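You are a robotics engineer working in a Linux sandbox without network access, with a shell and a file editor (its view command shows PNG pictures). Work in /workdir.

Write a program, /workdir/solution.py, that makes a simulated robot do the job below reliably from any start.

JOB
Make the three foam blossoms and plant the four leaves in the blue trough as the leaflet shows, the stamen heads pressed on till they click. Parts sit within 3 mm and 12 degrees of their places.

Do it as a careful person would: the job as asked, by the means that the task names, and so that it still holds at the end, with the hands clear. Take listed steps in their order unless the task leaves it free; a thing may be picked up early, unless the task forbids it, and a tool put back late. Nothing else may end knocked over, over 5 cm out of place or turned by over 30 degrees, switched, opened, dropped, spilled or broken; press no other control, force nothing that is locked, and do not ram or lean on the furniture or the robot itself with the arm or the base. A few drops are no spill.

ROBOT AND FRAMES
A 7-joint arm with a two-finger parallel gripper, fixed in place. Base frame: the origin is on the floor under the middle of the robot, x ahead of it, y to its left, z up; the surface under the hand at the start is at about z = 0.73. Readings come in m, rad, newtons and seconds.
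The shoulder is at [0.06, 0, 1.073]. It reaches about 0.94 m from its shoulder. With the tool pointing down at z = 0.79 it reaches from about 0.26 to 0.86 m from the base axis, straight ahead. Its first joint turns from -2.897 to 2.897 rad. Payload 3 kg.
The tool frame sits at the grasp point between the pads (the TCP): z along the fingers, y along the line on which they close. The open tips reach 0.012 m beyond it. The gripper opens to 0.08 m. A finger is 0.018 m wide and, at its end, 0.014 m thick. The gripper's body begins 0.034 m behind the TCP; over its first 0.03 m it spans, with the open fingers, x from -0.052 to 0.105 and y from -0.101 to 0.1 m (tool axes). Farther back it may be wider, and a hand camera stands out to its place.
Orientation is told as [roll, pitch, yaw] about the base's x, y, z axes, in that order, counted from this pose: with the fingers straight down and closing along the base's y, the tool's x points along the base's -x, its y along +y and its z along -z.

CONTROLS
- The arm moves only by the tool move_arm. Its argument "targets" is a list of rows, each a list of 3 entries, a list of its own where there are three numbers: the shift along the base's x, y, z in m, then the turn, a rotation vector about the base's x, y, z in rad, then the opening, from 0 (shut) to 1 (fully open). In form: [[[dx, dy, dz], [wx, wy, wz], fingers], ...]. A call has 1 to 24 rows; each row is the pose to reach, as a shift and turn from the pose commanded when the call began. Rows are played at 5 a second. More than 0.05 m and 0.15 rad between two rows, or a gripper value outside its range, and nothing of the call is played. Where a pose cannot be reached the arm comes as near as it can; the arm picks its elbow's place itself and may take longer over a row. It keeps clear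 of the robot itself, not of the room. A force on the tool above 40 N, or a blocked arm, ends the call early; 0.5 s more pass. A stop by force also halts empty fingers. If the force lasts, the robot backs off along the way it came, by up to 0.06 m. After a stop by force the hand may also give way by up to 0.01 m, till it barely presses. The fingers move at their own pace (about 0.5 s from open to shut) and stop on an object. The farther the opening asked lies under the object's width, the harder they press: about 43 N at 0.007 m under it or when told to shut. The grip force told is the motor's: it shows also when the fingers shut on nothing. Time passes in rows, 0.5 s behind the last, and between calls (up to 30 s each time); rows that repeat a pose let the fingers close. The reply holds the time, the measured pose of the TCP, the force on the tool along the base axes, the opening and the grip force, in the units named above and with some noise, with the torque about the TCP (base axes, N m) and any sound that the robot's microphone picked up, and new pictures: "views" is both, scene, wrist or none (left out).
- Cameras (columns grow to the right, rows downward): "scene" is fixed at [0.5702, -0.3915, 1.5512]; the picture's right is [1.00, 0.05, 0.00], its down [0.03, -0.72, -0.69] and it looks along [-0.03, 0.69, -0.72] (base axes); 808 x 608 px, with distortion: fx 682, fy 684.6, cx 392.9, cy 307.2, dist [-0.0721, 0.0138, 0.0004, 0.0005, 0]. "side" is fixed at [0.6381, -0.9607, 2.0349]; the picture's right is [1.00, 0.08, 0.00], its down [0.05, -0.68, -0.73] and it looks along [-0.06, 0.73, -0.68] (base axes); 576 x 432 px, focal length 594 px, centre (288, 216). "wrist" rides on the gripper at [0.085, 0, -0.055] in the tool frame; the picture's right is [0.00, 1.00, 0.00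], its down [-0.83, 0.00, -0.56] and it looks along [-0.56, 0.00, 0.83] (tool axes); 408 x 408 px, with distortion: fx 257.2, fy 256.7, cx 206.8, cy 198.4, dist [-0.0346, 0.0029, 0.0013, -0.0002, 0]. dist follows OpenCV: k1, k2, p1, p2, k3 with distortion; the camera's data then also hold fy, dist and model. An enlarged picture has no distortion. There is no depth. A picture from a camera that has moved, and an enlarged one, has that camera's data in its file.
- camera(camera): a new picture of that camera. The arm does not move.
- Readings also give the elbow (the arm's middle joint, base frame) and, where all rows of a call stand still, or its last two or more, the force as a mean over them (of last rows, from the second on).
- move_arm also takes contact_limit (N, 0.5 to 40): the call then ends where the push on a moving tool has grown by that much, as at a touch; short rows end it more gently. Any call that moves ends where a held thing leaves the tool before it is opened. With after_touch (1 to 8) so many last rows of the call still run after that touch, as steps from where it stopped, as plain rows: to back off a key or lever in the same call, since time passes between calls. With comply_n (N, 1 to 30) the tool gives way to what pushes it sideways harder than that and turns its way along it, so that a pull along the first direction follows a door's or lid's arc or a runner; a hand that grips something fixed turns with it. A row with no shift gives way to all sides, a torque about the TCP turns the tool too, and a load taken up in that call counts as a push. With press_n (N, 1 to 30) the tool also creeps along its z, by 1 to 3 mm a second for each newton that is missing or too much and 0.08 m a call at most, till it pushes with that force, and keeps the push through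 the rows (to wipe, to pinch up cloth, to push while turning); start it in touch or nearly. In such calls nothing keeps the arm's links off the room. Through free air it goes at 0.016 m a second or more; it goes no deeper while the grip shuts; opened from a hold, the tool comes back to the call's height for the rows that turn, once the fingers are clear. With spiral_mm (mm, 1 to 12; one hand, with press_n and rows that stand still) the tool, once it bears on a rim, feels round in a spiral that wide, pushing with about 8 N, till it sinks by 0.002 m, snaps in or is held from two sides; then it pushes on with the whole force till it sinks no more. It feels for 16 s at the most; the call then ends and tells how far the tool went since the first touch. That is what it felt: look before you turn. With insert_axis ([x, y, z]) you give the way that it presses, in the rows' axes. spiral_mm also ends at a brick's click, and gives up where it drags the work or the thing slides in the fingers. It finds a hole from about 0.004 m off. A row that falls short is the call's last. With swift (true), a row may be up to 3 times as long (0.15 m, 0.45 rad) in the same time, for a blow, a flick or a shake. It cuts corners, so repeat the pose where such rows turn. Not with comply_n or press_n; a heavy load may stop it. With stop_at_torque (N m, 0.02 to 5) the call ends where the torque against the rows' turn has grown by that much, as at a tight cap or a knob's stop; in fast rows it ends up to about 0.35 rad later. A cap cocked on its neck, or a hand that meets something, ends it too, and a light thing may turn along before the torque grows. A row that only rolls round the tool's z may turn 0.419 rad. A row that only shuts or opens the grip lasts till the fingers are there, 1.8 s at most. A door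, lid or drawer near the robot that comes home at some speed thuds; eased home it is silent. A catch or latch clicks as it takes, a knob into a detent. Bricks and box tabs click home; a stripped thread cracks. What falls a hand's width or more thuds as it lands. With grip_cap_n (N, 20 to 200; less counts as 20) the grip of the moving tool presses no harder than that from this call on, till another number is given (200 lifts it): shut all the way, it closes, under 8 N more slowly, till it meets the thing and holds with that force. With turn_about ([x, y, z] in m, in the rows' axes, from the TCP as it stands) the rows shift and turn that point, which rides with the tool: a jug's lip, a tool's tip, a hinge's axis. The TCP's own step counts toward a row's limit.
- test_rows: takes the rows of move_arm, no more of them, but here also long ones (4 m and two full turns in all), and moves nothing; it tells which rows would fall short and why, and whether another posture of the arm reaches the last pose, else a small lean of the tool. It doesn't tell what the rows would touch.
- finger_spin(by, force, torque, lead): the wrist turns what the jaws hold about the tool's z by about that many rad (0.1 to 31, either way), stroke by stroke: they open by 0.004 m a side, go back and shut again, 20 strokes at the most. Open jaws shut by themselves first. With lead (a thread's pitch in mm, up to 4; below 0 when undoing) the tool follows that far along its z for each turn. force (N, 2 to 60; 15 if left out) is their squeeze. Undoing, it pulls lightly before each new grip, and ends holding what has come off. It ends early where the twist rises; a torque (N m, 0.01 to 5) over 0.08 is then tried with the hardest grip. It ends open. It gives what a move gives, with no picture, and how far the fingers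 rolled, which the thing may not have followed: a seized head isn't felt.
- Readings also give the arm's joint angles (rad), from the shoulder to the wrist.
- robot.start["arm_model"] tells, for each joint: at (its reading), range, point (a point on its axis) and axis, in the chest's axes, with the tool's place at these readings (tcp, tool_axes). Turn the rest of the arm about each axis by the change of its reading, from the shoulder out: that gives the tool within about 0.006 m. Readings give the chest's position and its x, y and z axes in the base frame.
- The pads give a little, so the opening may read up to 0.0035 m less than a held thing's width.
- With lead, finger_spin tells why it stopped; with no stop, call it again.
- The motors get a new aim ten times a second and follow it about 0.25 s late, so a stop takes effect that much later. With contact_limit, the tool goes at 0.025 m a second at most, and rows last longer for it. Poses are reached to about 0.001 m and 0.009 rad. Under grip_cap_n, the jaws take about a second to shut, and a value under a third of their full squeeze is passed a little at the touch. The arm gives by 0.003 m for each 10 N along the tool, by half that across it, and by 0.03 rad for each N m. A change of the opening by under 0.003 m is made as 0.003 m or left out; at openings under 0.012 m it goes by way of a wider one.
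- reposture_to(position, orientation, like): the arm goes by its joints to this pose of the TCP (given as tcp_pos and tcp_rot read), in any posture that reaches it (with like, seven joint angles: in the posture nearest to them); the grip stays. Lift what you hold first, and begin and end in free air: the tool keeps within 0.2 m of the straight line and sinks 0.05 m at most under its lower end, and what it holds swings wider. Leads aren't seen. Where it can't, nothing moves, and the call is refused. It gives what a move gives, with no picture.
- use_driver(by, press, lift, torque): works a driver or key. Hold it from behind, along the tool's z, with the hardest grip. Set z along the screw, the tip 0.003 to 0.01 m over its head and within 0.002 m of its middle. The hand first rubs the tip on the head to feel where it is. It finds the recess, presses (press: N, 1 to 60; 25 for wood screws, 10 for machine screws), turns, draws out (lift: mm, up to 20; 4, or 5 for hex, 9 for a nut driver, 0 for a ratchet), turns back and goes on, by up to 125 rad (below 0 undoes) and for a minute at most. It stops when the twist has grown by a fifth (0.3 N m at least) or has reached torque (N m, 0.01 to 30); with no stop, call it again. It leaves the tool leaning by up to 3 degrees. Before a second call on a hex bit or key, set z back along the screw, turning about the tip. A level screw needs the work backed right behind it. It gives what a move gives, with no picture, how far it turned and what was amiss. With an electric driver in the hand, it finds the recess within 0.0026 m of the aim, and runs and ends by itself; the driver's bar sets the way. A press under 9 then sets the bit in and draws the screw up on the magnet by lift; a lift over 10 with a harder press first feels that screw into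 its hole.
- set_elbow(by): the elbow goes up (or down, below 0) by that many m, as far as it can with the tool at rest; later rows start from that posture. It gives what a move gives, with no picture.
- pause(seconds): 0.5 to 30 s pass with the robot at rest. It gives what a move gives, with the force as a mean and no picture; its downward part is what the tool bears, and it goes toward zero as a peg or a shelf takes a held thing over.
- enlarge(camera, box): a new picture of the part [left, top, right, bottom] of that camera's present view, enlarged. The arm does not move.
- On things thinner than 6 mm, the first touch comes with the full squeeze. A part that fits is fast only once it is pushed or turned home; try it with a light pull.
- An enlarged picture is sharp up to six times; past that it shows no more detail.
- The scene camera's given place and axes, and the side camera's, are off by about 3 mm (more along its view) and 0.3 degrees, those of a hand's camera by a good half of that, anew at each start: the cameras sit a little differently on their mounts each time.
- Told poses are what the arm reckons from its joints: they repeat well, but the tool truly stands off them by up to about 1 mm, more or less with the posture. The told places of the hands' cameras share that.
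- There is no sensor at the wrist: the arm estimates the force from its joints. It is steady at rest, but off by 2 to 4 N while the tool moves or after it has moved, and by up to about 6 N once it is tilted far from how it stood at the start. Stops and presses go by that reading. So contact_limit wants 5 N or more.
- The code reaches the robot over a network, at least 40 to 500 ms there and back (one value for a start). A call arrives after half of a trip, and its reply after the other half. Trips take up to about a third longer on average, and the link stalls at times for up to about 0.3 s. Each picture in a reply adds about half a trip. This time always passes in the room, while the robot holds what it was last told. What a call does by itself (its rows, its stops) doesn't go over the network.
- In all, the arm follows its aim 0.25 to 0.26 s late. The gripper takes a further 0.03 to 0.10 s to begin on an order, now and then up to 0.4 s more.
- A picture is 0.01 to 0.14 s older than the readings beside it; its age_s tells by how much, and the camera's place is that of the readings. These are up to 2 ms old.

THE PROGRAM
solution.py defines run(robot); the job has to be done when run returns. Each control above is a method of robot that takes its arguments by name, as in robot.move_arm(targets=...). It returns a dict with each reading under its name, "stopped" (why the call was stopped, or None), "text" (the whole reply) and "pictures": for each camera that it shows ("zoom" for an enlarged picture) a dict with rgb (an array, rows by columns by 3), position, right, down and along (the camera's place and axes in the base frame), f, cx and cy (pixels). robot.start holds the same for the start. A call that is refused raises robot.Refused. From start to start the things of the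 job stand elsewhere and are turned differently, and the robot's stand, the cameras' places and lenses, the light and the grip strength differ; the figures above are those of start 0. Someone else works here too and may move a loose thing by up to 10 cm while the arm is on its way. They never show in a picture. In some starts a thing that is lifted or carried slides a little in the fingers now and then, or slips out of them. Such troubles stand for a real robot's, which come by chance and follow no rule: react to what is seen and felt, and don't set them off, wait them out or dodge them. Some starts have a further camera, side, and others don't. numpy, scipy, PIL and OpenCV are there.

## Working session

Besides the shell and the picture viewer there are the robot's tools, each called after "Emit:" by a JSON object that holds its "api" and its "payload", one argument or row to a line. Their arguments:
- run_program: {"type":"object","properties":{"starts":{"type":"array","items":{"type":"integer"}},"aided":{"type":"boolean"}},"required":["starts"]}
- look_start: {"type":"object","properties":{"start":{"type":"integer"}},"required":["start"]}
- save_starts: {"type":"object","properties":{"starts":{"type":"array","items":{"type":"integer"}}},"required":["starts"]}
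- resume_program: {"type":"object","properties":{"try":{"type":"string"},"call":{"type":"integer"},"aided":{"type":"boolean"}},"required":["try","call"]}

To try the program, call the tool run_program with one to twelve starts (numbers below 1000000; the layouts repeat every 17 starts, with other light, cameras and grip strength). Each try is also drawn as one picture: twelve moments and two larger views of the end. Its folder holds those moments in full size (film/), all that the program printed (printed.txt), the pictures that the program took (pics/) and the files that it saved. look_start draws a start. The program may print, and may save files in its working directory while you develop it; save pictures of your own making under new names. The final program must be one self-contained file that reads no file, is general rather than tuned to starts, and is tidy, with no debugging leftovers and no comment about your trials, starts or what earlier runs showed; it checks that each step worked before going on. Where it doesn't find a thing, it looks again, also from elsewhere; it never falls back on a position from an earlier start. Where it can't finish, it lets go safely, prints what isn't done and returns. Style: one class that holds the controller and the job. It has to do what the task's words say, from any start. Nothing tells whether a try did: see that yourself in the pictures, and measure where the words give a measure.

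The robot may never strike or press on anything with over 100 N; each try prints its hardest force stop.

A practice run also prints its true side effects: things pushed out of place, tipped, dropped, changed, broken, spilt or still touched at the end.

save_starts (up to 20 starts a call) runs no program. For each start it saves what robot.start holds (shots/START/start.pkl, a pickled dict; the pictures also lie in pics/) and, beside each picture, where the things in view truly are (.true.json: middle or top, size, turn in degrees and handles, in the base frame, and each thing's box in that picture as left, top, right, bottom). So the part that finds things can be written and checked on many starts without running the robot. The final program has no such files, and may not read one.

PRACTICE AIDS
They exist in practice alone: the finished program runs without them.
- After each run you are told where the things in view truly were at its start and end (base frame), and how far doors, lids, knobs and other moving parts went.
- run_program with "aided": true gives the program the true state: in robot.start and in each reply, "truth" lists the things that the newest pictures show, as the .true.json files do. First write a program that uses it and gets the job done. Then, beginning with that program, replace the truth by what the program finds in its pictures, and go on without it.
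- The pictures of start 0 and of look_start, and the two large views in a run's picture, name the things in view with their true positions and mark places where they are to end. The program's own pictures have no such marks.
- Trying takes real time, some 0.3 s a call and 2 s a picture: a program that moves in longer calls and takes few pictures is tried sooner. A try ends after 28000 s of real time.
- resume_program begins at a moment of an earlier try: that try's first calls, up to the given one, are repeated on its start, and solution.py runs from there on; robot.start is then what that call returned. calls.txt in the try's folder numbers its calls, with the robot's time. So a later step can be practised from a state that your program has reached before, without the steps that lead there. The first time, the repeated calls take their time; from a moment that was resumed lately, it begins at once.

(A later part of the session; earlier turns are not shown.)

```bash
cd /workdir && cat src/r_hand.py src/z_run.py
```

```text
    # ------------------------------------------------------------ handling

    def go(self, goal, posture):
        """Goes through free air to the pose, in a posture like the given one."""
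        self.travel(solve(self.arm, goal, posture[None], 12)[0][0])
        if not self.move(goal, rest=1):
            raise Trouble("the hand met something")

    def come_over(self, point):
        """Brings the tool to the point, pointing down."""
        tools = np.array([pose(point) @ spin(yaw) @ POINTING_DOWN for yaw in range(0, 360, 30)])
        postures, cost = self.best_postures(tools, self.things())
        cost += 9 * (hand_gap(tools, self.opening, self.things()) < 0)
        self.go(tools[cost.argmin()], postures[cost.argmin()])

    def take(self, part, placing):
        """Has a last look at the part from just over it, grips it and lifts it."""
        grasp, name = placing.grasp, NAMES[part.kind]
        self.set_fingers(grasp.spread)
        self.go(part.pose @ grasp.tools @ pose(UP * -APPROACH), placing.first)
        view, flat = behind(self.snap(middle_of(part), 0.045), self.others(part)), lies_flat(part)
        fit = refine(MODELS[part.kind], part.pose, [view], (2.5, 1.5, 1, 0.7, 0.5), shift=(0.6, 0.6, 0.15),
                     tilt=0.4, twist=1, axes=np.eye(3) if flat else None)
        if fit.fit < 0.55:
            raise Trouble(f"the {name} is not where it was")
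        part.pose, goal = fit.pose, fit.pose @ grasp.tools
        lowest = room_gap(apply(goal, np.concatenate([box_corners(box) for box in finger_boxes(self.opening)]))).min()
        goal = shifted(goal, UP * np.clip(0.5 * MM - lowest, 0, 2 * MM))
        self.align(goal @ pose(UP * -0.02))
        if not self.move(goal, 0.005, 1, contact_limit=10) and distance(self.tool, goal) > 3 * MM:
            self.move(goal @ pose(UP * -APPROACH), 0.008)
            raise Trouble(f"the fingers met something beside the {name}")
        self.grip(part, grasp)
        self.loose = [other for other in self.loose if other is not part]
        self.held, part.grasp = part, grasp
        part.in_hand = part.seat = grasp.askew @ inverse(self.tool) @ part.pose
        self.lift()
        self.study_held(measured=False)

    def grip(self, part, grasp):
        """Closes the fingers; anew if they went too deep into a calyx, whose pointed sepals would lodge in the pads."""
        self.set_fingers(grasp.grip)
        for _ in range(3):
            if part.kind == "calyx" and self.reply["grip_width"] < grasp.grip - 0.8 * MM:
                self.set_fingers(grasp.spread)
                self.set_fingers(grasp.grip)

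    def lift(self):
        """Lifts the held part, and draws it aside on the way where a planted leaf hangs over it or over the hand."""
        start, things, load, ways = self.tool, self.things(), part_points(self.held, self.held.in_hand), []
        sizes, nearest = (12, 24, 36) if self.held.pose[2, 3] < -0.012 else (), cKDTree(things)
        for aside in [0 * UP] + [size * bearing(degrees) for size in sizes for degrees in range(0, 360, 45)]:
            corners = np.outer((12, 22, 45), UP) + np.outer((0, 1, 1), aside)
            tools = np.array([shifted(start, shift) for shift in chain_points(corners, 5)])
            gap = np.minimum(hand_gap(tools, self.opening, things), nearest.query(carried(tools, load))[0].min(1))
            if not aside.any() or solve(self.arm, tools[-1], self.posture[None], 10)[1][0]:
                ways.append((np.sum(np.maximum(0, 7 - gap / MM) ** 2) + np.linalg.norm(aside) / 4, corners))
        for shift in min(ways, key=lambda way: way[0])[1]:
            self.move(shifted(start, shift * MM), 0.006, 1)

    def gripping(self):
        return self.reply["finger_force"] > 0.45 and self.reply["grip_width"] > 0.4 * MM

    def check_hold(self):
        self.held.pose = self.tool @ self.held.in_hand
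        if not self.gripping():
            raise Trouble(f"the {NAMES[self.held.kind]} is not in the fingers")

    def study_held(self, measured=True):
        """Measures how the part sits in the fingers; gives how far it has shifted there."""
        self.check_hold()
        part, before, width = self.held, self.held.in_hand, self.reply["grip_width"]
        view = behind(self.snap(middle_of(part), 0.022 if part.kind == "head" else 0.04), self.others())
        by_shank = part.kind == "leaf" and 4 * MM < width < SHANK
        squash = 0.93 - width / (SHANK if by_shank else part.grasp.width) if by_shank or part.kind in LAYERS else 0
        fit = held_fit(part.kind, part.seat, without_holes(view, self.trough), max(0, squash), measured)
        if fit.fit < 0.5:
            raise Trouble(f"the {NAMES[part.kind]} can't be made out in the fingers")
        part.in_hand, part.seat = inverse(view.tool) @ fit.pose, fit.seat
        if by_shank and abs(part.in_hand[1, 2]) < 0.12:
            part.in_hand = pose(part.in_hand[:3, 3] * [1, 0, 1],
                                frame(part.in_hand[:3, 2] * [1, 0, 1], part.in_hand[:3, 0]))
        part.pose = view.tool @ part.in_hand
        return distance(before, part.in_hand) + 0.012 * np.linalg.norm(rotation_between(before, part.in_hand))

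    def hover(self, slot, aside):
        """Brings the held part over the best target that its seat in the fingers allows."""
        part, measured = self.held, False
        for tries_left in range(5, -1, -1):
            grasp = Record(tools=inverse(part.in_hand)[None], cost=np.zeros(1), spread=part.grasp.spread[None])
            placing = self.best_placing(part, grasp, self.targets(slot, part))
            if not placing:
                raise Trouble(f"no way to set the {NAMES[part.kind]} down")
            target = placing.target
            self.go(shifted(target.pose, target.way * (target.rise + HOVER)) @ inverse(part.in_hand), placing.last)
            if self.study_held() > 2 * MM and tries_left:
                continue
            slack = np.zeros(3) if target.role == "rest" else self.slack(target.pose[:3, 3])
            if slack is not None or measured or not tries_left:
                break
            self.follow_trough()
            measured = True
        aside = frame(target.way, (self.tool @ self.camera)[:3, 2])[:, :2] @ aside
        target.pose = shifted(target.pose, (0 if slack is None else slack) - aside)
        self.align(shifted(target.pose, target.way * (target.rise + HOVER)) @ inverse(part.in_hand))
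        return target

    def lower(self, target):
        """Lowers the held part to the target. False, and back up, if it missed the pin or the hole:
        foam then gives way in the fingers, while a head stops the hand."""
        part, start, width = self.held, self.tool, self.reply["grip_width"]
        goal = target.pose @ inverse(part.in_hand)
        if target.rise > 0:
            entered = shifted(goal, target.way * max(0.0, target.rise - 4.5 * MM))
            self.move(entered, 0.004, 1, contact_limit=7)
            wedged = part.kind in LAYERS and self.reply["grip_width"] > width + 0.9 * MM
            if distance(self.tool, entered) > 2.5 * MM or wedged or part.kind != "head" and self.study_held() > 3 * MM:
                self.move(start, 0.005, 1)
                self.study_held()
                return False
        self.move(goal, 0.005, 1, contact_limit=7)
        return True

    def press(self, slot):
        """Presses on the stamen head with the tips of the shut fingers, step by step, till it clicks."""
        self.set_fingers(0)
        top = (self.trough @ slot.pose)[:3, 3] + UP * (HEAD_HEIGHT + PAD_TIP)
        self.come_over(top + UP * 0.015)
        self.move(shifted(self.tool, top + UP * 0.005 - self.tool[:3, 3]), 0.005, 2)
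        clicks, idle, steps = self.clicks, self.reply["wrist_force"][2], 0
        while (self.clicks == clicks and steps < 13 and self.reply["wrist_force"][2] - idle < 30
               and self.tool[2, 3] > top[2] - 0.006 and not self.reply["stopped"]):
            self.step(-2 * MM)
            steps += 1
        self.step(steps * 2 * MM + 0.015)

    def tamp(self, slot):
        """Pushes down a layer that has stuck on its pin, with a finger on either side of the pin."""
        self.set_fingers(0.007)
        hub = (self.trough @ slot.pose)[:3, 3] + UP * (HUBS[slot.kind][1] * MM + PAD_TIP)
        self.come_over(np.r_[hub[:2], slot.mouth + PAD_TIP + 0.015])
        start = self.tool
        self.move(pose(hub + UP * 0.3 * MM, start[:3, :3]), 0.005, 1, contact_limit=9)
        self.move(start, 0.008)

    def turn_leaf(self, part, degrees):
        """Swings a leaf round in its hole, with its blade between the open fingers. False if there is no room."""
        hole, play = part.pose[:3, 3], np.sign(degrees) * FORK_PLAY
        fixed, loose = self.fixed_points(), self.loose_points(part)
        sweep = [swung(part.pose @ FORKS.tools, hole, share * (degrees + play)) for share in np.linspace(0, 1, 5)]
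        postures, cost = self.reach_costs(sweep[0])
        for tools in sweep:
            cost += (lean_cost(self.arm, tools) + crowding_cost(tools, FORKS.spread, fixed, loose)) / 2
            cost[~solve(self.arm, tools, postures, 10)[1]] = np.inf
        if np.isinf(cost.min()):
            return False
        sweep = [tools[cost.argmin()] for tools in sweep]
        self.set_fingers(FORKS.spread[0])
        self.go(backed_off(sweep[0]), postures[cost.argmin()])
        for tool in sweep + [swung(sweep[-1], hole, -play)]:
            if not self.move(tool, 0.005, 1, contact_limit=8):
                break
        part.pose = swung(part.pose, hole, degrees)
        self.move(backed_off(self.tool), 0.008, 1)
        return True

    def let_go(self):
        part = self.held
        self.set_fingers(part.grasp.spread)
        self.held, part.pose = None, self.tool @ part.in_hand
        self.loose.append(part)
        if part.kind == "calyx" and part.pose[2, 3] > 0.02:
            self.wipe_off(part)
        self.move(backed_off(self.tool), 0.008, 1)
        if part.kind == "calyx" and self.clinging() and self.shed():
            part.sure = False
            raise Trouble("the calyx stuck to a finger")

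    def strip(self, depth, aside):
        """Pushes a finger down past the calyx that hangs on it and rests on something, and draws it away sideways."""
        start = self.tool
        for _ in range(16):
            if start[2, 3] - self.tool[2, 3] < depth and np.linalg.norm(self.reply["wrist_force"]) < 33:
                self.step(-2 * MM)
        self.move(shifted(self.tool, aside), 0.002, 1, contact_limit=12)
        self.move(shifted(start, aside), 0.002, 1, leeway=0.03)
        self.align(shifted(start, aside))

    def wipe_off(self, part):
        """A calyx that follows a finger on its stem has a sepal lodged in the pad: strips it off there."""
        for _ in range(4):
            part.pose, across = self.tool @ part.in_hand, self.tool[:3, 1]
            view = self.snap(middle_of(part), 0.04)
            fit = max((refine(MODELS["calyx"], shifted(part.pose, across * y * MM), [view], shift=1.5, tilt=4, twist=8)
                       for y in (0, -5.5, 5.5)), key=lambda fit: fit.fit)
            aside = (fit.pose[:3, 3] - part.pose[:3, 3]) @ across
            if fit.fit < 0.7 or abs(aside) < 3.5 * MM:
                return
            self.strip(0.009, across * aside)

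    def clinging(self):
        """The side, 1 or -1 along the tool's y, on whose pad something green hangs; 0 if both pads are bare."""
        view, shares = self.snap(apply(self.tool, UP * 0.008), 0.04), {0: 0.6}
        green = colour_patches(view, True, grain_at(view, self.tool[:3, 3]))["green"].astype(np.float32)
        for side in (1, -1):
            spots = [(x * MM, side * (self.opening / 2 - y * MM), 0.008) for x in range(-5, 6) for y in range(8, 20)]
            shares[side] = sample(green, pixels(view, apply(self.tool, spots))).mean()
        return max(shares, key=shares.get)

    def shed(self):
        """Strips off a calyx that hangs on a pad, with that finger beside the rack; whether there was one."""
        self.come_over(RACK.mean(1) + [0, -0.05, 0.1])
        self.set_fingers(0.054)
        for count in range(5):
            side = self.clinging()
            if not side:
                return count > 0
            beside = pose([0, side * (np.ptp(RACK[0]) / 2 + 2 * MM - self.opening / 2), -PAD_TIP - 2 * MM])
            tools = np.array([pose([RACK[0].mean(), y, MAT[2, 1]]) @ spin(yaw) @ POINTING_DOWN @ beside
                              for y in np.arange(*RACK[1] + [0.04, -0.02], 0.01) for yaw in (-90, 90)])
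            postures, cost = self.reach_costs(tools)
            cost += crowding_cost(tools, np.full(len(tools), self.opening), self.fixed_points(), self.loose_points())
            if np.isinf(cost.min()):
                break
            lowest = tools[cost.argmin()]
            self.go(backed_off(lowest), postures[cost.argmin()])
            self.align(shifted(lowest, UP * 0.022))
            self.strip(0.019, lowest[:3, 1] * side * 0.008)
            self.move(backed_off(self.tool), 0.008, 1)
            self.scan(lowest[:3, 3])
        raise Trouble("a calyx does not come off its finger")

    def put(self, slot):
        """Sets the held part down in the slot or on its way there, and gives the target."""
        for aside in TRIES:
            target = self.hover(slot, aside * (1.7 if slot.kind == "leaf" else 1))
            if self.lower(target):
                self.let_go()
                return target
        raise Trouble(f"the {NAMES[self.held.kind]} keeps missing its place")

    def recover(self):
        """Gets the hand free and empty after a step that failed, and finds out where the part is."""
        part = self.held
        self.step(0.03, 4)
        if part and self.gripping():
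            spot = self.free_spots(self.tool[:3, 3])[0]
            self.come_over(spot + UP * 0.075)
            lowest = min(part_points(part, self.tool @ part.in_hand)[:, 2].min(), self.tool[2, 3] - PAD_TIP)
            self.move(shifted(self.tool, UP * (spot[2] + 0.004 - lowest)), 0.005, 1, contact_limit=6)
            self.let_go()
            self.scan(spot)
        elif part:
            self.held = None
            self.set_fingers(part.grasp.spread + 0.01)
            known = sum(other.kind == part.kind and other.sure for other in self.loose)
            if part.kind == "calyx" and self.clinging():
                self.shed()
            self.scan(middle_of(part) * [1, 1, 0] + UP * MAT[2, 1])
            if sum(other.kind == part.kind and other.sure for other in self.loose) <= known:
                self.survey()

    # ------------------------------------------------------------ the job

    def pick_out(self, slot):
        """A loose part for the slot, whose pose is known well enough to take it; first those in the way."""
        def effort(part):
            middle = middle_of(part)
            in_the_way = 20 * over_trough(part) + 2 * (box_gap(middle, LANE) < 0)
            return (0.5 * self.setbacks(part) + 0.2 * np.linalg.norm(middle - slot.pose[:3, 3])
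                    + 3 * (not part.sure) - in_the_way)

        searches = 0
        for _ in range(12):
            choice = [part for part in self.loose if COLOURS[part.kind] == COLOURS[slot.kind]
                      and (part.kind == slot.kind if part.sure else self.setbacks(part) < 3 + searches)]
            if not choice:
                if searches == 2:
                    break
                searches += 1
                self.search()
                continue
            part = min(choice, key=effort)
            point = middle_of(part)
            if lies_flat(part) and not self.setbacks(part):
                part.pose = levelled(part.pose, support_height(point))
                return part
            self.inspect(point)
            near = [part for part in self.loose if np.linalg.norm((middle_of(part) - point)[:2]) < 0.042]
            found = [part for part in near if part.kind == slot.kind and part.sure]
            if found:
                return min(found, key=effort)
            self.awkward.append(point)
            if part.sure:
                self.scan(point)
        raise Missing(f"no {NAMES[slot.kind]} was found")

    def sits_well(self, part, slot, from_here=True):
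        """Measures a part that was let go, if need be from two sides; whether it is in its place."""
        views, head = [], part.kind == "head"
        slopes, reaches = ((35, 50), FINE_REACHES) if head else ((60, 90), REACHES)
        for here in (from_here and not head, False):
            middle = apply(self.trough @ slot.pose, MODELS[part.kind].middle)
            views.append(self.snap(middle, 0.04) if here else self.look(middle, 0.04, 0.14, views, slopes))
            slack = self.slack(middle)
            if slack is None and not here:
                self.follow_trough()
            place = shifted(self.trough @ slot.pose, np.zeros(3) if slack is None else slack)
            guesses = [place, part.pose] + [place @ spin(yaw) for yaw in (-14, 14, -28, 28) if not head]
            view = behind(views[-1], self.others(part))
            fit = max((refine(MODELS[part.kind], T, [view], reaches, shift=(1, 1, 0.3), tilt=3, twist=8)
                       for T in guesses), key=lambda fit: fit.fit)
            part.sure = fit.fit > 0.5 or part.sure and len(views) > 1
            if fit.fit > 0.5:
                part.pose = fit.pose
                if is_at(part.kind, fit.pose, place, AT_FIRST if from_here or self.only_leaves() else AT_LAST):
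                    return True
        return False

    def threaded(self, part, slot):
        """Whether the part is in the slot's hole or on its pin."""
        place = self.trough @ slot.pose
        off = np.abs(part.pose[:3, 3] - place[:3, 3]) / MM
        return (part.sure and np.hypot(*off[:2]) < 2.5 and off[2] < (2.5 if part.kind == "leaf" else 30)
                and angle(part.pose[:3, 2], UP) < 12)

    def ease(self, part, slot):
        """Turns a leaf that points amiss, or tamps a layer that sits too high; whether there was need to."""
        place = self.trough @ slot.pose
        twist = wrapped(heading(place[:3, 0]) - heading(part.pose[:3, 0]), SYMMETRY[part.kind])
        if part.kind == "leaf":
            return 4 < abs(twist) < 70 and self.turn_leaf(part, twist)
        if part.kind in LAYERS and part.pose[2, 3] > place[2, 3] + 3 * AT_FIRST * MM and abs(twist) < 12 * AT_FIRST:
            self.tamp(slot)
            return True
        return False

    def secure(self, part, slot, from_here=False):
        """Plants a part that is in its place, or can be eased into it; whether it did."""
        for tries_left in (2, 1, 0):
            well = self.sits_well(part, slot, from_here and tries_left == 2)
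            if not (tries_left and self.threaded(part, slot) and self.ease(part, slot)):
                break
        if well:
            self.plant(part, slot)
        return well

    def only_leaves(self):
        return all(part.kind == "leaf" for part in self.planted.values())

    def plant(self, part, slot):
        self.loose = [other for other in self.loose if other is not part]
        self.planted[slot.name], self.awkward, part.sure = part, [], True

    def carry(self, slot):
        """Takes a part as far towards the slot as one grasp allows. One that lies amiss on the slot's blossom is only
        laid aside, so that the layer under it can be looked at."""
        part, clicks = self.pick_out(slot), self.clicks
        if slot.name and self.threaded(part, slot) and self.secure(part, slot):
            return
        on_blossom = slot.below and distance(part.pose, self.trough @ slot.pose) < 0.045 and part.pose[2, 3] > 0.025
        goal = anywhere(part) if on_blossom else slot
        try:
            placing = self.plan(part, goal)
        finally:
            self.awkward.append(middle_of(part))
        self.take(part, placing)
        if self.put(goal).role != "home":
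            return self.review(slot.below) if on_blossom else None
        if part.kind == "head" and self.clicks > clicks:
            self.plant(part, slot)
        else:
            self.secure(part, slot, True)

    def review(self, slot):
        """Looks whether a part is still in its place; if it isn't, it counts as loose again."""
        self.loose.append(self.planted.pop(slot.name))
        self.secure(self.loose[-1], slot)

    def attempt(self, step, slot):
        """Tries a step. Where it fails, the hand is got free for the next."""
        for action in (lambda: step(slot), self.recover, self.recover):
            with suppress(Trouble, self.robot.Refused):
                return action()
        return self.recover()

    def fill(self, slot):
        """Brings a part to the slot, by way of other places where that takes a new grasp, and presses a head on."""
        clicks, presses = self.clicks, 0
        for tries in range(1, 28):
            if slot.below and slot.below.name not in self.planted:
                self.fill(slot.below)
            elif slot.name not in self.planted:
                self.attempt(self.carry if tries % 5 else self.clear_trough, slot)
            elif slot.kind != "head" or self.clicks > clicks:
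                return
            elif presses == 5:
                return print(f"No click was heard from the {slot.name}.")
            else:
                presses += 1
                self.attempt(self.press, slot)
                if self.clicks == clicks:
                    self.attempt(self.review, slot)
        raise Trouble(f"the {slot.name} could not be put in place")

    def set_aside(self, part):
        self.attempt(self.carry, anywhere(part))

    def clear_trough(self, slot):
        """Looks for parts that have fallen into the trough, and takes out those that the slot has no use for."""
        for x in (-0.08, 0.08):
            self.scan(apply(self.trough, (x, 0, 0)), 0.09)
        for part in [part for part in self.loose if part.sure and part.kind != slot.kind and over_trough(part)]:
            self.set_aside(part)

    def clear_lane(self):
        """Fetches the parts from behind the trough while the stems are bare, as the blossoms would bar the way."""
        for _ in range(8):
            barred = [part for part in self.loose
                      if part.sure and part.kind != "calyx" and box_gap(middle_of(part), LANE) < 0]
            if barred:
                self.set_aside(barred[0])

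    def complete(self, kind):
        """Does one step of the leaflet, and makes good what has come out of place by its end."""
        slots = [slot for slot in make_slots() if slot.kind == kind]
        for _ in range(4):
            for slot in slots:
                if slot.name not in self.planted:
                    self.fill(slot)
            for slot in slots if kind != "head" else []:
                self.attempt(self.review, slot)
            if all(slot.name in self.planted for slot in slots):
                return
        raise Trouble(f"a {NAMES[kind]} does not stay in place")

    def withdraw(self):
        """Sets down what may still be in the fingers, and takes the hand well away from the work."""
        if self.held:
            with suppress(Trouble):
                self.move(shifted(self.tool, UP * (BENCH[2, 1] - self.tool[2, 3])), 0.005, contact_limit=6)
            self.set_fingers(self.held.grasp.spread)
            self.held = None
        self.step(0.04)
        if self.planted:
            with suppress(Trouble, self.robot.Refused):
                self.come_over(PARKING)

    def build(self):
        try:
            self.unhook()
            self.find_trough()
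            self.survey()
            self.complete("leaf")
            self.clear_lane()
            for kind in (*LAYERS, "head", "leaf"):
                self.complete(kind)
        except (Trouble, Missing, self.robot.Refused) as trouble:
            print(f"Stopped: {trouble}.")
        self.withdraw()
        undone = [slot.name for slot in make_slots() if slot.name not in self.planted]
        print("Not done: " + ", ".join(undone) if undone else "All parts are in place.")


def run(robot):
    Florist(robot).build()
```

```bash
cd /workdir && cat dbg.py t1.py b.sh ev.sh seg.sh sub.py && cat src/q_job.py
```

```text
import pickle,sys,time,traceback,os
np.set_printoptions(precision=4,suppress=True,linewidth=170)
cv2.setNumThreads(1)
_log=open('log.txt','w'); _t0=time.time(); _n=[0]; _last={}
def log(*a): print(*a,file=_log,flush=True)
def desc(T): return 'xyz%s yaw%.1f tilt%.1f'%(np.round(T[:3,3]/MM,1),heading(T[:3,0]),angle(T[:3,2],UP))
def pack(v):
    d=dict(vars(v)); d.pop('lab'); d.pop('owner',0); d['depth0']=cv2.imencode('.png',np.minimum(d.pop('depth')*1e4,65000).astype(np.uint16))[1]; d['rgb']=cv2.imencode('.png',v.rgb)[1]; return d
def show(view,items,text=''):
    im=view.rgb[...,::-1].copy()
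    for k,(m,T) in enumerate(items):
        for u in contour(view,m,T)[1]: cv2.circle(im,tuple(np.round(u*8).astype(int).tolist()),4,[(0,0,255),(255,0,255),(255,128,0)][k%3],-1,cv2.LINE_AA,3)
    _n[0]+=1; cv2.putText(im,'%d %s'%(_n[0],text),(2,16),0,.6,(255,255,255),2); cv2.imwrite('d%03d.jpg'%_n[0],im); pickle.dump((pack(view),[T for m,T in items]),open('d%03d.pkl'%_n[0],'wb')); return 'd%03d'%_n[0]
def state(f):
    r=f.reply; return '#%d t%.0f tcp%s ln%.0f w%.1f g%.1f F%s'%(f.robot.n,r['time_s'],np.round(f.tool[:3,3]/MM,1),angle(f.tool[:3,2],-UP),r['grip_width']/MM,r['finger_force'],np.round(f.world[:3,:3].T@r['wrist_force'],1))
def wrap(name,after=None,before=None,failed=None):
    old=getattr(Florist,name)
    def new(self,*a,**k):
        t=time.process_time()
        if before: before(self,*a,**k)
        try: r=old(self,*a,**k)
        except Trouble as e:
            if not hasattr(e,'seen'): e.seen=1; log('  !!',name,e,'|',state(self),failed(self,*a) if failed else '')
            raise
        if after: after(self,r,time.process_time()-t,*a,**k)
        return r
    setattr(Florist,name,new)
_refine=refine
def refine(*a,**k):
    r=_refine(*a,**k); F=_last.setdefault('fits',[]); F.append(Record(**vars(r),model=a[0],views=a[2])); del F[:-60]; return r
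def _snap(f,r,*a,**k): _last['view']=r
wrap('snap',_snap)
def lastfits(kind):
    F=[f for f in _last.get('fits',[]) if f.model is MODELS[kind]]; return [f for f in F if f.views[-1].rgb is F[-1].views[-1].rgb]
def bestfit(kind='trough'): return max(lastfits(kind),key=lambda f:f.fit,default=Record(fit=0,pose=np.eye(4),squash=0,views=[_last['view']]))
def showbest(kind,text):
    b=bestfit(kind); return 'fit%.2f n%d sq%.2f '%(b.fit,len(lastfits(kind)),b.squash)+' '.join(show(v,[(MODELS[kind],squashed(b.pose,v.tool[:3,1],b.squash)),(MODELS['trough'],v.screens[1][0])],text) for v in b.views)
wrap('plan',lambda f,r,t,part,slot: log(' plan %.1fs'%t,desc(part.pose),'->',r.target.role,desc(r.target.pose),'c%.1f'%r.cost,'G',np.round(r.grasp.tools[:3,3]/MM,1),'th%.0f ln%.0f w%.0f'%(angle(r.grasp.tools[:3,2],-UP),angle((part.pose@r.grasp.tools)[:3,2],-UP),r.grasp.width/MM)),failed=lambda f,p,s:desc(p.pose))
def _held(f,r,t,**k):
    p=f.held; log('  held moved%.1f'%(r/MM),np.round(p.in_hand[:3,3]/MM,1),desc(p.pose),showbest(p.kind,'held'),state(f))
wrap('study_held',_held,failed=lambda f:showbest(f.held.kind,'held?'))
wrap('take',failed=lambda f,p,pl:showbest(p.kind,'take?'))
def _sort(f,r,t,views,point,radius):
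    L=[p for p in f.loose if in_picture(views[-1],pixels(views[-1],middle_of(p)))]
    if radius==0: [show(v,[(MODELS[p.kind],p.pose) for p in L if p.sure],'look') for v in views]; return
    log(' look%d %.1fs'%(len(views),t),np.round(point/MM),' '.join('%s%s%s'%(p.kind,'' if p.sure else '?',np.round(middle_of(p)[:2]/MM).astype(int)) for p in L),[show(v,[(MODELS[p.kind],p.pose) for p in L if p.sure],'look') for v in views])
wrap('sort_out',_sort)
wrap('survey',lambda f,r,t,*a: log('survey',{k:sum(p.kind==k and p.sure for p in f.loose) for k in COLOURS},'clues',sum(not p.sure for p in f.loose)))
wrap('find_leaflet',lambda f,r,t,v: log('leaflet',f.leaflet[0]/MM))
wrap('hover',lambda f,r,t,*a: log('  hover',r.role,desc(r.pose)))
wrap('lower',lambda f,r,t,T: log('  lower',r,state(f)))
wrap('press',lambda f,r,t,*a: log('  press',f.clicks,state(f)))
wrap('review',before=lambda f,slot: log(' review',slot.name,'#%d'%f.robot.n))
wrap('go'); wrap('put'); wrap('carry'); wrap('look')
wrap('sits_well',lambda f,r,t,p,slot,*a: log('  SITS' if r else '  !! sits badly','d%.1f a%.1f/%.1f'%(distance(p.pose,f.trough@slot.pose)/MM,*tilt_and_twist(p.kind,p.pose,f.trough@slot.pose)),desc(p.pose),showbest(p.kind,'sits')))
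wrap('pick_out',before=lambda f,slot: (log('== %s cpu%.0f real%.0f'%(slot.name,time.process_time(),time.time()-_t0),state(f)),save(f)))
wrap('recover',lambda f,r,t: log('  recovered',state(f)))
wrap('travel')
wrap('wipe_off',lambda f,r,t,*a: log('  wiped',showbest('calyx','wipe'),state(f)) if distance(f.tool,_last['from'])>.002 else 0,before=lambda f,p:_last.update({'from':f.tool}))
wrap('turn_leaf',lambda f,r,t,p,d: log('  turned',r,'%.1f'%d,state(f)))
wrap('tamp',lambda f,r,t,*a: log('  tamped',state(f)))
wrap('grip',lambda f,r,t,*a: log('  grip',state(f)))
wrap('lift',lambda f,r,t: log('  lifted aside',np.round((f.tool[:2,3]-_last['from'][:2,3])/MM)) if np.linalg.norm(f.tool[:2,3]-_last['from'][:2,3])>.005 else 0,before=lambda f:_last.update({'from':f.tool}))
wrap('slack',lambda f,r,t,*a: log('  slack',np.round(r/MM,1),'fit%.2f'%bestfit().fit) if r is not None else log('  NO SLACK',np.round(bestfit().pose[:3,3]/MM,1),showbest('trough','slack')))
wrap('follow_trough',lambda f,r,t: log('  TROUGH',desc(f.trough)))
CAP=2800
class Counted:
    def __init__(s,robot,n=0,start=None): s.r,s.n,s.Refused=robot,n,robot.Refused; s.start=start or robot.start
    def __getattr__(s,name):
        def call(**k):
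            s.n+=1
            if s.n>CAP: raise Missing('call cap')
            try: r=getattr(s.r,name)(**k)
            except s.Refused as e: log('    REFUSED',s.n,name,e,'from',np.array(getattr(s,'q',[])),'to',np.array(k.get('like',[])),np.array(k.get('position',[]))); raise
            if 'joint angles' in r: s.q=r['joint angles']
            if 'heard' in r['text']: log('    SOUND',s.n,[l for l in r['text'].split('\n') if 'heard' in l])
            if r.get('stopped'): log('    stop',s.n,r['stopped'][:90])
            return r
        return call
def save(f):
    d={k:v for k,v in vars(f).items() if k not in('robot','lens')}; d['reply']=None
    pickle.dump(d,open('s%04d.pkl'%f.robot.n,'wb'))
def restore(robot,run,n):
    st=pickle.load(open('/workdir/runs/%s/start.pkl'%run,'rb'))
    f=Florist(Counted(robot,n,st)); vars(f).update(pickle.load(open('/workdir/runs/%s/s%04d.pkl'%(run,n),'rb'))); f.note(f.robot.pause(seconds=.5)); pickle.dump(st,open('start.pkl','wb')); return f
def fresh(robot):
    st=dict(robot.start); st['pictures']={'wrist':st['pictures']['wrist'],'scene':None}; pickle.dump(st,open('start.pkl','wb')); return Florist(Counted(robot))
def carry_on(f,kinds=("leaf","lane",*LAYERS,"head","leaf")):
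    try:
        for kind in kinds: f.clear_lane() if kind=="lane" else f.complete(kind)
    except (Trouble,Missing) as e: log('GAVE UP',e); print('GAVE UP',e)
    globals()['CAP']=1e9; f.withdraw()
    log('END',len(f.planted),state(f)); print('planted',len(f.planted))
wrap('clinging',lambda f,r,t: log('  CLINGS',r,show(_last['view'],[],'clings'),state(f)) if r else 0)
wrap('shed',lambda f,r,t: log('  shed',r,state(f)))
wrap('strip',lambda f,r,t,*a: log('  stripped',state(f),show(f.snap(apply(f.tool,UP*.008),.04),[],'strip')))
def run(robot):
    f=fresh(robot); f.unhook(); f.find_trough(); f.survey(); carry_on(f)
cat src/[a-y]_*.py dbg.py ${1:-t1.py} > solution.py
# events per slot: ev.sh RUN
python3 - "$@" <<'P'
import sys,re
for run in sys.argv[1:]:
    out=[];cur=None;rev=False
    for l in open('runs/%s/log.txt'%run):
        if l.startswith('=='):
            n=re.sub(r' cpu.*','',l[3:].strip()); n=n.replace(' petal layer','').replace(' of blossom ','').replace('stamen ','').replace(' ',''); rev=False
            if n!=cur: out.append(' '+n[:2]+n[-1]+'#'+re.search(r'#(\d+)',l)[1]+':'); cur=n
            else: out.append(',')
        elif l.startswith(' review'): rev=True
        elif l.startswith(' plan'): out.append({'home':'H','stand':'S','rest':'R'}[re.search(r'-> (\w+)',l)[1]])
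        elif 'hover' in l and '!!' not in l: out.append(l.split()[1][0])
        elif 'lower False' in l: out.append('m')
        elif l.startswith('  press'): out.append('P')
        elif l.startswith('  turned'): out.append('<%s%s>'%('' if 'True' in l else 'NO',l.split()[2]))
        elif l.startswith('  tamped'): out.append('<tamp>')
        elif l.startswith('  lifted'): out.append('^')
        elif 'limit at 40' in l: out.append('[40N]')
        elif l.startswith('  wiped'): out.append('<wipe>')
        elif 'snap' in l: out.append('!')
        elif 'SITS' in l:
            d,t,w=map(float,re.search(r'd([\d.]+) a([\d.]+)/([\d.]+)',l).groups())
            out.append(('.' if rev else '=')+('%.1f/%.0f/%.0f'%(d,t,w) if d>2 or t>7.5 or w>4 else ''))
        elif 'sits badly' in l: out.append('(%sbad '%('rev ' if rev else '')+re.search(r' d([\d.]+ a[\d.]+/\d+)',l)[1]+')')
        elif '!!' in l: out.append('['+re.sub(r'the (leaf|calyx|stamen head|\w+ petal layer)','',' '.join(l.split('|')[0].split()[2:])).strip()[:16]+']')
        elif 'TROUGH' in l: out.append('T')
        elif 'thud' in l: out.append('*')
        elif 'REFUSED' in l: out.append('?')
        elif l.startswith('survey'): out.append('V')
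        elif l.startswith('GAVE') or l.startswith('END'): out.append(' '+l.strip()[:14])
    s=''.join(out); s=re.sub(r' \w+#\d+:Hh=(P!|!P)?(?=[ .])',lambda m:' +',s)
    print(run,s)
P
# seg.sh RUN fromcall nlines
awk -v n=$2 '{ if (!on && $1=="==" && match($0,/#[0-9]+/) && substr($0,RSTART+1,RLENGTH-1)+0>=n) on=1; if (on) print }' runs/$1/log.txt | grep -v '^ look\|^  hover\|^  recovered' | sed -e 's/ cpu[0-9]* real[0-9]*//; s/  */ /g; s/\[ /[/g; s/stopped in row//; s/; the commanded.*//; s/the force on the tool changed by as much as was asked/touch/; s/ t[0-9]* tcp\[[^]]*\]//; s/ sq-*0.00//' | head -${3:-40} | cut -c1-170
def sub(path, old, new):
    s=open(path).read(); assert s.count(old)==1,(path,old[:50],s.count(old)); open(path,'w').write(s.replace(old,new))
def subdef(path, name, new):
    import re
    s=open(path).read(); m=re.search(r'^( *)def %s\(.*?(?=^\n+\1(?:def |# ---)|^\n\n\S|\Z)'%name,s,re.S|re.M); assert m,name
    open(path,'w').write(s[:m.start()]+new.lstrip('\n')+s[m.end():])

    # ------------------------------------------------------------ planning

    def free_spots(self, near):
        """A few clear places on the mat, away from all that is tall, and in easy reach."""
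        spots = np.array([(x, y, MAT[2, 1])
                          for x in np.arange(-0.37, 0.34, 0.02) for y in np.arange(-0.14, 0.09, 0.02)])
        spots, points = spots[support_height(spots) == MAT[2, 1]], np.concatenate([EDGES, self.things()])
        low, tall = [cKDTree(some[:, :2]).query(spots[:, :2])[0] for some in (points, points[points[:, 2] > -0.01])]
        reach = np.linalg.norm((spots - self.arm.points[0])[:, :2], axis=1)
        cost = (np.maximum(0, 0.05 - low) * 100 + np.maximum(0, 0.11 - tall) * 40
                + np.maximum(0.08, np.abs(reach - 0.58)) * 12 + np.linalg.norm(spots - near, axis=1))
        best = []
        for _ in range(3):
            best.append(spots[cost.argmin()])
            cost += np.linalg.norm(spots - best[-1], axis=1) < 0.07
        return best

    def targets(self, slot, part):
        """The poses in which the part might be let go: in its place, or where it can be taken better."""
        others = cKDTree(np.concatenate([self.fixed_points(), self.loose_points(part)]))
        aside = part.rests + (stand_targets(self.trough) if part.kind == "leaf" else [])
        aside = [target for target in aside if others.query(part_points(part, target.pose))[0].min() > 0.008]
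        end_on = part is self.held and part.kind == "head" and sight_angle(inverse(part.in_hand)) < SIDE_ON - 10
        return aside + (home_targets(slot, self.trough) if slot.name and not end_on else [])

    def reach_costs(self, tools):
        """Postures for the poses, and their costs; the hand must also get away from there, upwards and backwards."""
        postures, cost = self.best_postures(tools, self.things())
        for away in (shifted(tools, UP * 0.045), backed_off(tools)):
            after, reached = solve(self.arm, away, postures, 10)
            cost += np.where(reached & (np.abs(after - postures).max(1) < 0.6), strain(self.arm, after) / 2, np.inf)
        return postures, cost

    def best_placing(self, part, grasps, targets):
        """The cheapest pair of a grasp and a target, with the arm's postures for taking and for setting down."""
        count, best, held = len(grasps.cost), Record(cost=np.inf), part is self.held
        table = Record(poses=np.array([each.pose for each in targets]),
                       stands=np.array([each.role == "stand" for each in targets]))
        cost = np.add.outer([target.cost for target in targets], grasps.cost).ravel()
        for first in range(0, len(cost), 20000):
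            pairs = np.arange(first, min(first + 20000, len(cost)))
            tools, lifts = pairings(table, grasps, pairs)
            shallow = np.where(lifts < (12 if held else 10.5) * MM, 0.04 * (lifts / MM) ** 2, np.inf)
            cost[pairs] += lean_cost(self.arm, tools) + shallow
        order, fixed, loose = np.flatnonzero(np.isfinite(cost)), self.fixed_points(), self.loose_points(part)
        first, taking = np.tile(self.posture, (count, 1)), np.full(count, 0 if held else np.nan)
        for batch in np.array_split(order[np.argsort(cost[order])], len(order) // 150 + 1):
            if not len(batch) or cost[batch[0]] > best.cost - 0.8:
                break
            batch = batch[~np.isinf(taking[batch % count])]
            cost[batch] += crowding_cost(pairings(table, grasps, batch)[0], grasps.spread[batch % count], fixed, loose)
            batch = batch[np.argsort(cost[batch])[:min(50, np.sum(cost[batch] < best.cost))]]
            if not len(batch):
                continue
            new = np.unique(batch[np.isnan(taking[batch % count])] % count)
            if len(new):
                first[new], taking[new] = self.reach_costs(part.pose @ grasps.tools[new])
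            tools, lifts = pairings(table, grasps, batch)
            last, setting = self.reach_costs(tools)
            total = cost[batch] + taking[batch % count] + setting
            if total.min() < best.cost:
                k = total.argmin()
                target, grasp = Record(**vars(targets[batch[k] // count])), batch[k] % count
                target.pose, target.rise = shifted(target.pose, target.way * lifts[k]), target.rise - lifts[k]
                best = Record(cost=total[k], grasp=chosen(grasps, grasp), target=target,
                              first=first[grasp], last=last[k])
        return best if best.cost < np.inf else None

    def possible(self, part, grasps):
        """Those of the grasps for which there is room; one that would catch another part too is a last resort."""
        place = shifted(part.pose, UP * np.clip(-room_gap(apply(part.pose, MODELS[part.kind].vertices)).min(), -MM, MM))
        grasps, loose = rated(grasps, lean_cost(self.arm, place @ grasps.tools)), self.loose_points(part)
        grasps = rated(grasps, crowding_cost(place @ grasps.tools, grasps.spread, self.fixed_points(), loose))
        near = loose[np.linalg.norm(loose - middle_of(part), axis=1) < 0.045]
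        penalty = 8 if self.setbacks(part) > 2 else np.inf
        return rated(grasps, np.where(between_pads(place @ grasps.tools, grasps.spread, near), penalty, 0))

    def plan(self, part, slot):
        """The grasp that takes the part farthest towards its place. After setbacks, chance has a say."""
        part.rests = rest_targets(part, self.free_spots(middle_of(part)))
        targets, whim = self.targets(slot, part), self.random.normal(size=(3, 3)) * min(1.2, 0.4 * self.setbacks(part))
        grasps = self.possible(part, GRASPS[part.kind])
        placing = self.best_placing(part, rated(grasps, np.sum(grasps.tools[:, :3, :3] * whim, (1, 2))), targets)
        for grasps in makeshift_grasps(part) if not placing else []:
            grasps = self.possible(part, grasps)
            grasps = rated(grasps, np.sum(grasps.tools[:, :3, :3] * whim, (1, 2)))
            if part.kind == "leaf":
                grasps = clear_of("leaf", grasps)
            placing = self.best_placing(part, chosen(grasps, np.argsort(grasps.cost)[:600]),
                                        [target for target in targets if target.role == "rest"])
            if placing:
                break
        if not placing:
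            raise Trouble(f"no way to take the {NAMES[part.kind]}")
        return placing

    def setbacks(self, part):
        return sum(np.linalg.norm(point - middle_of(part)) < 0.03 for point in self.awkward)
```

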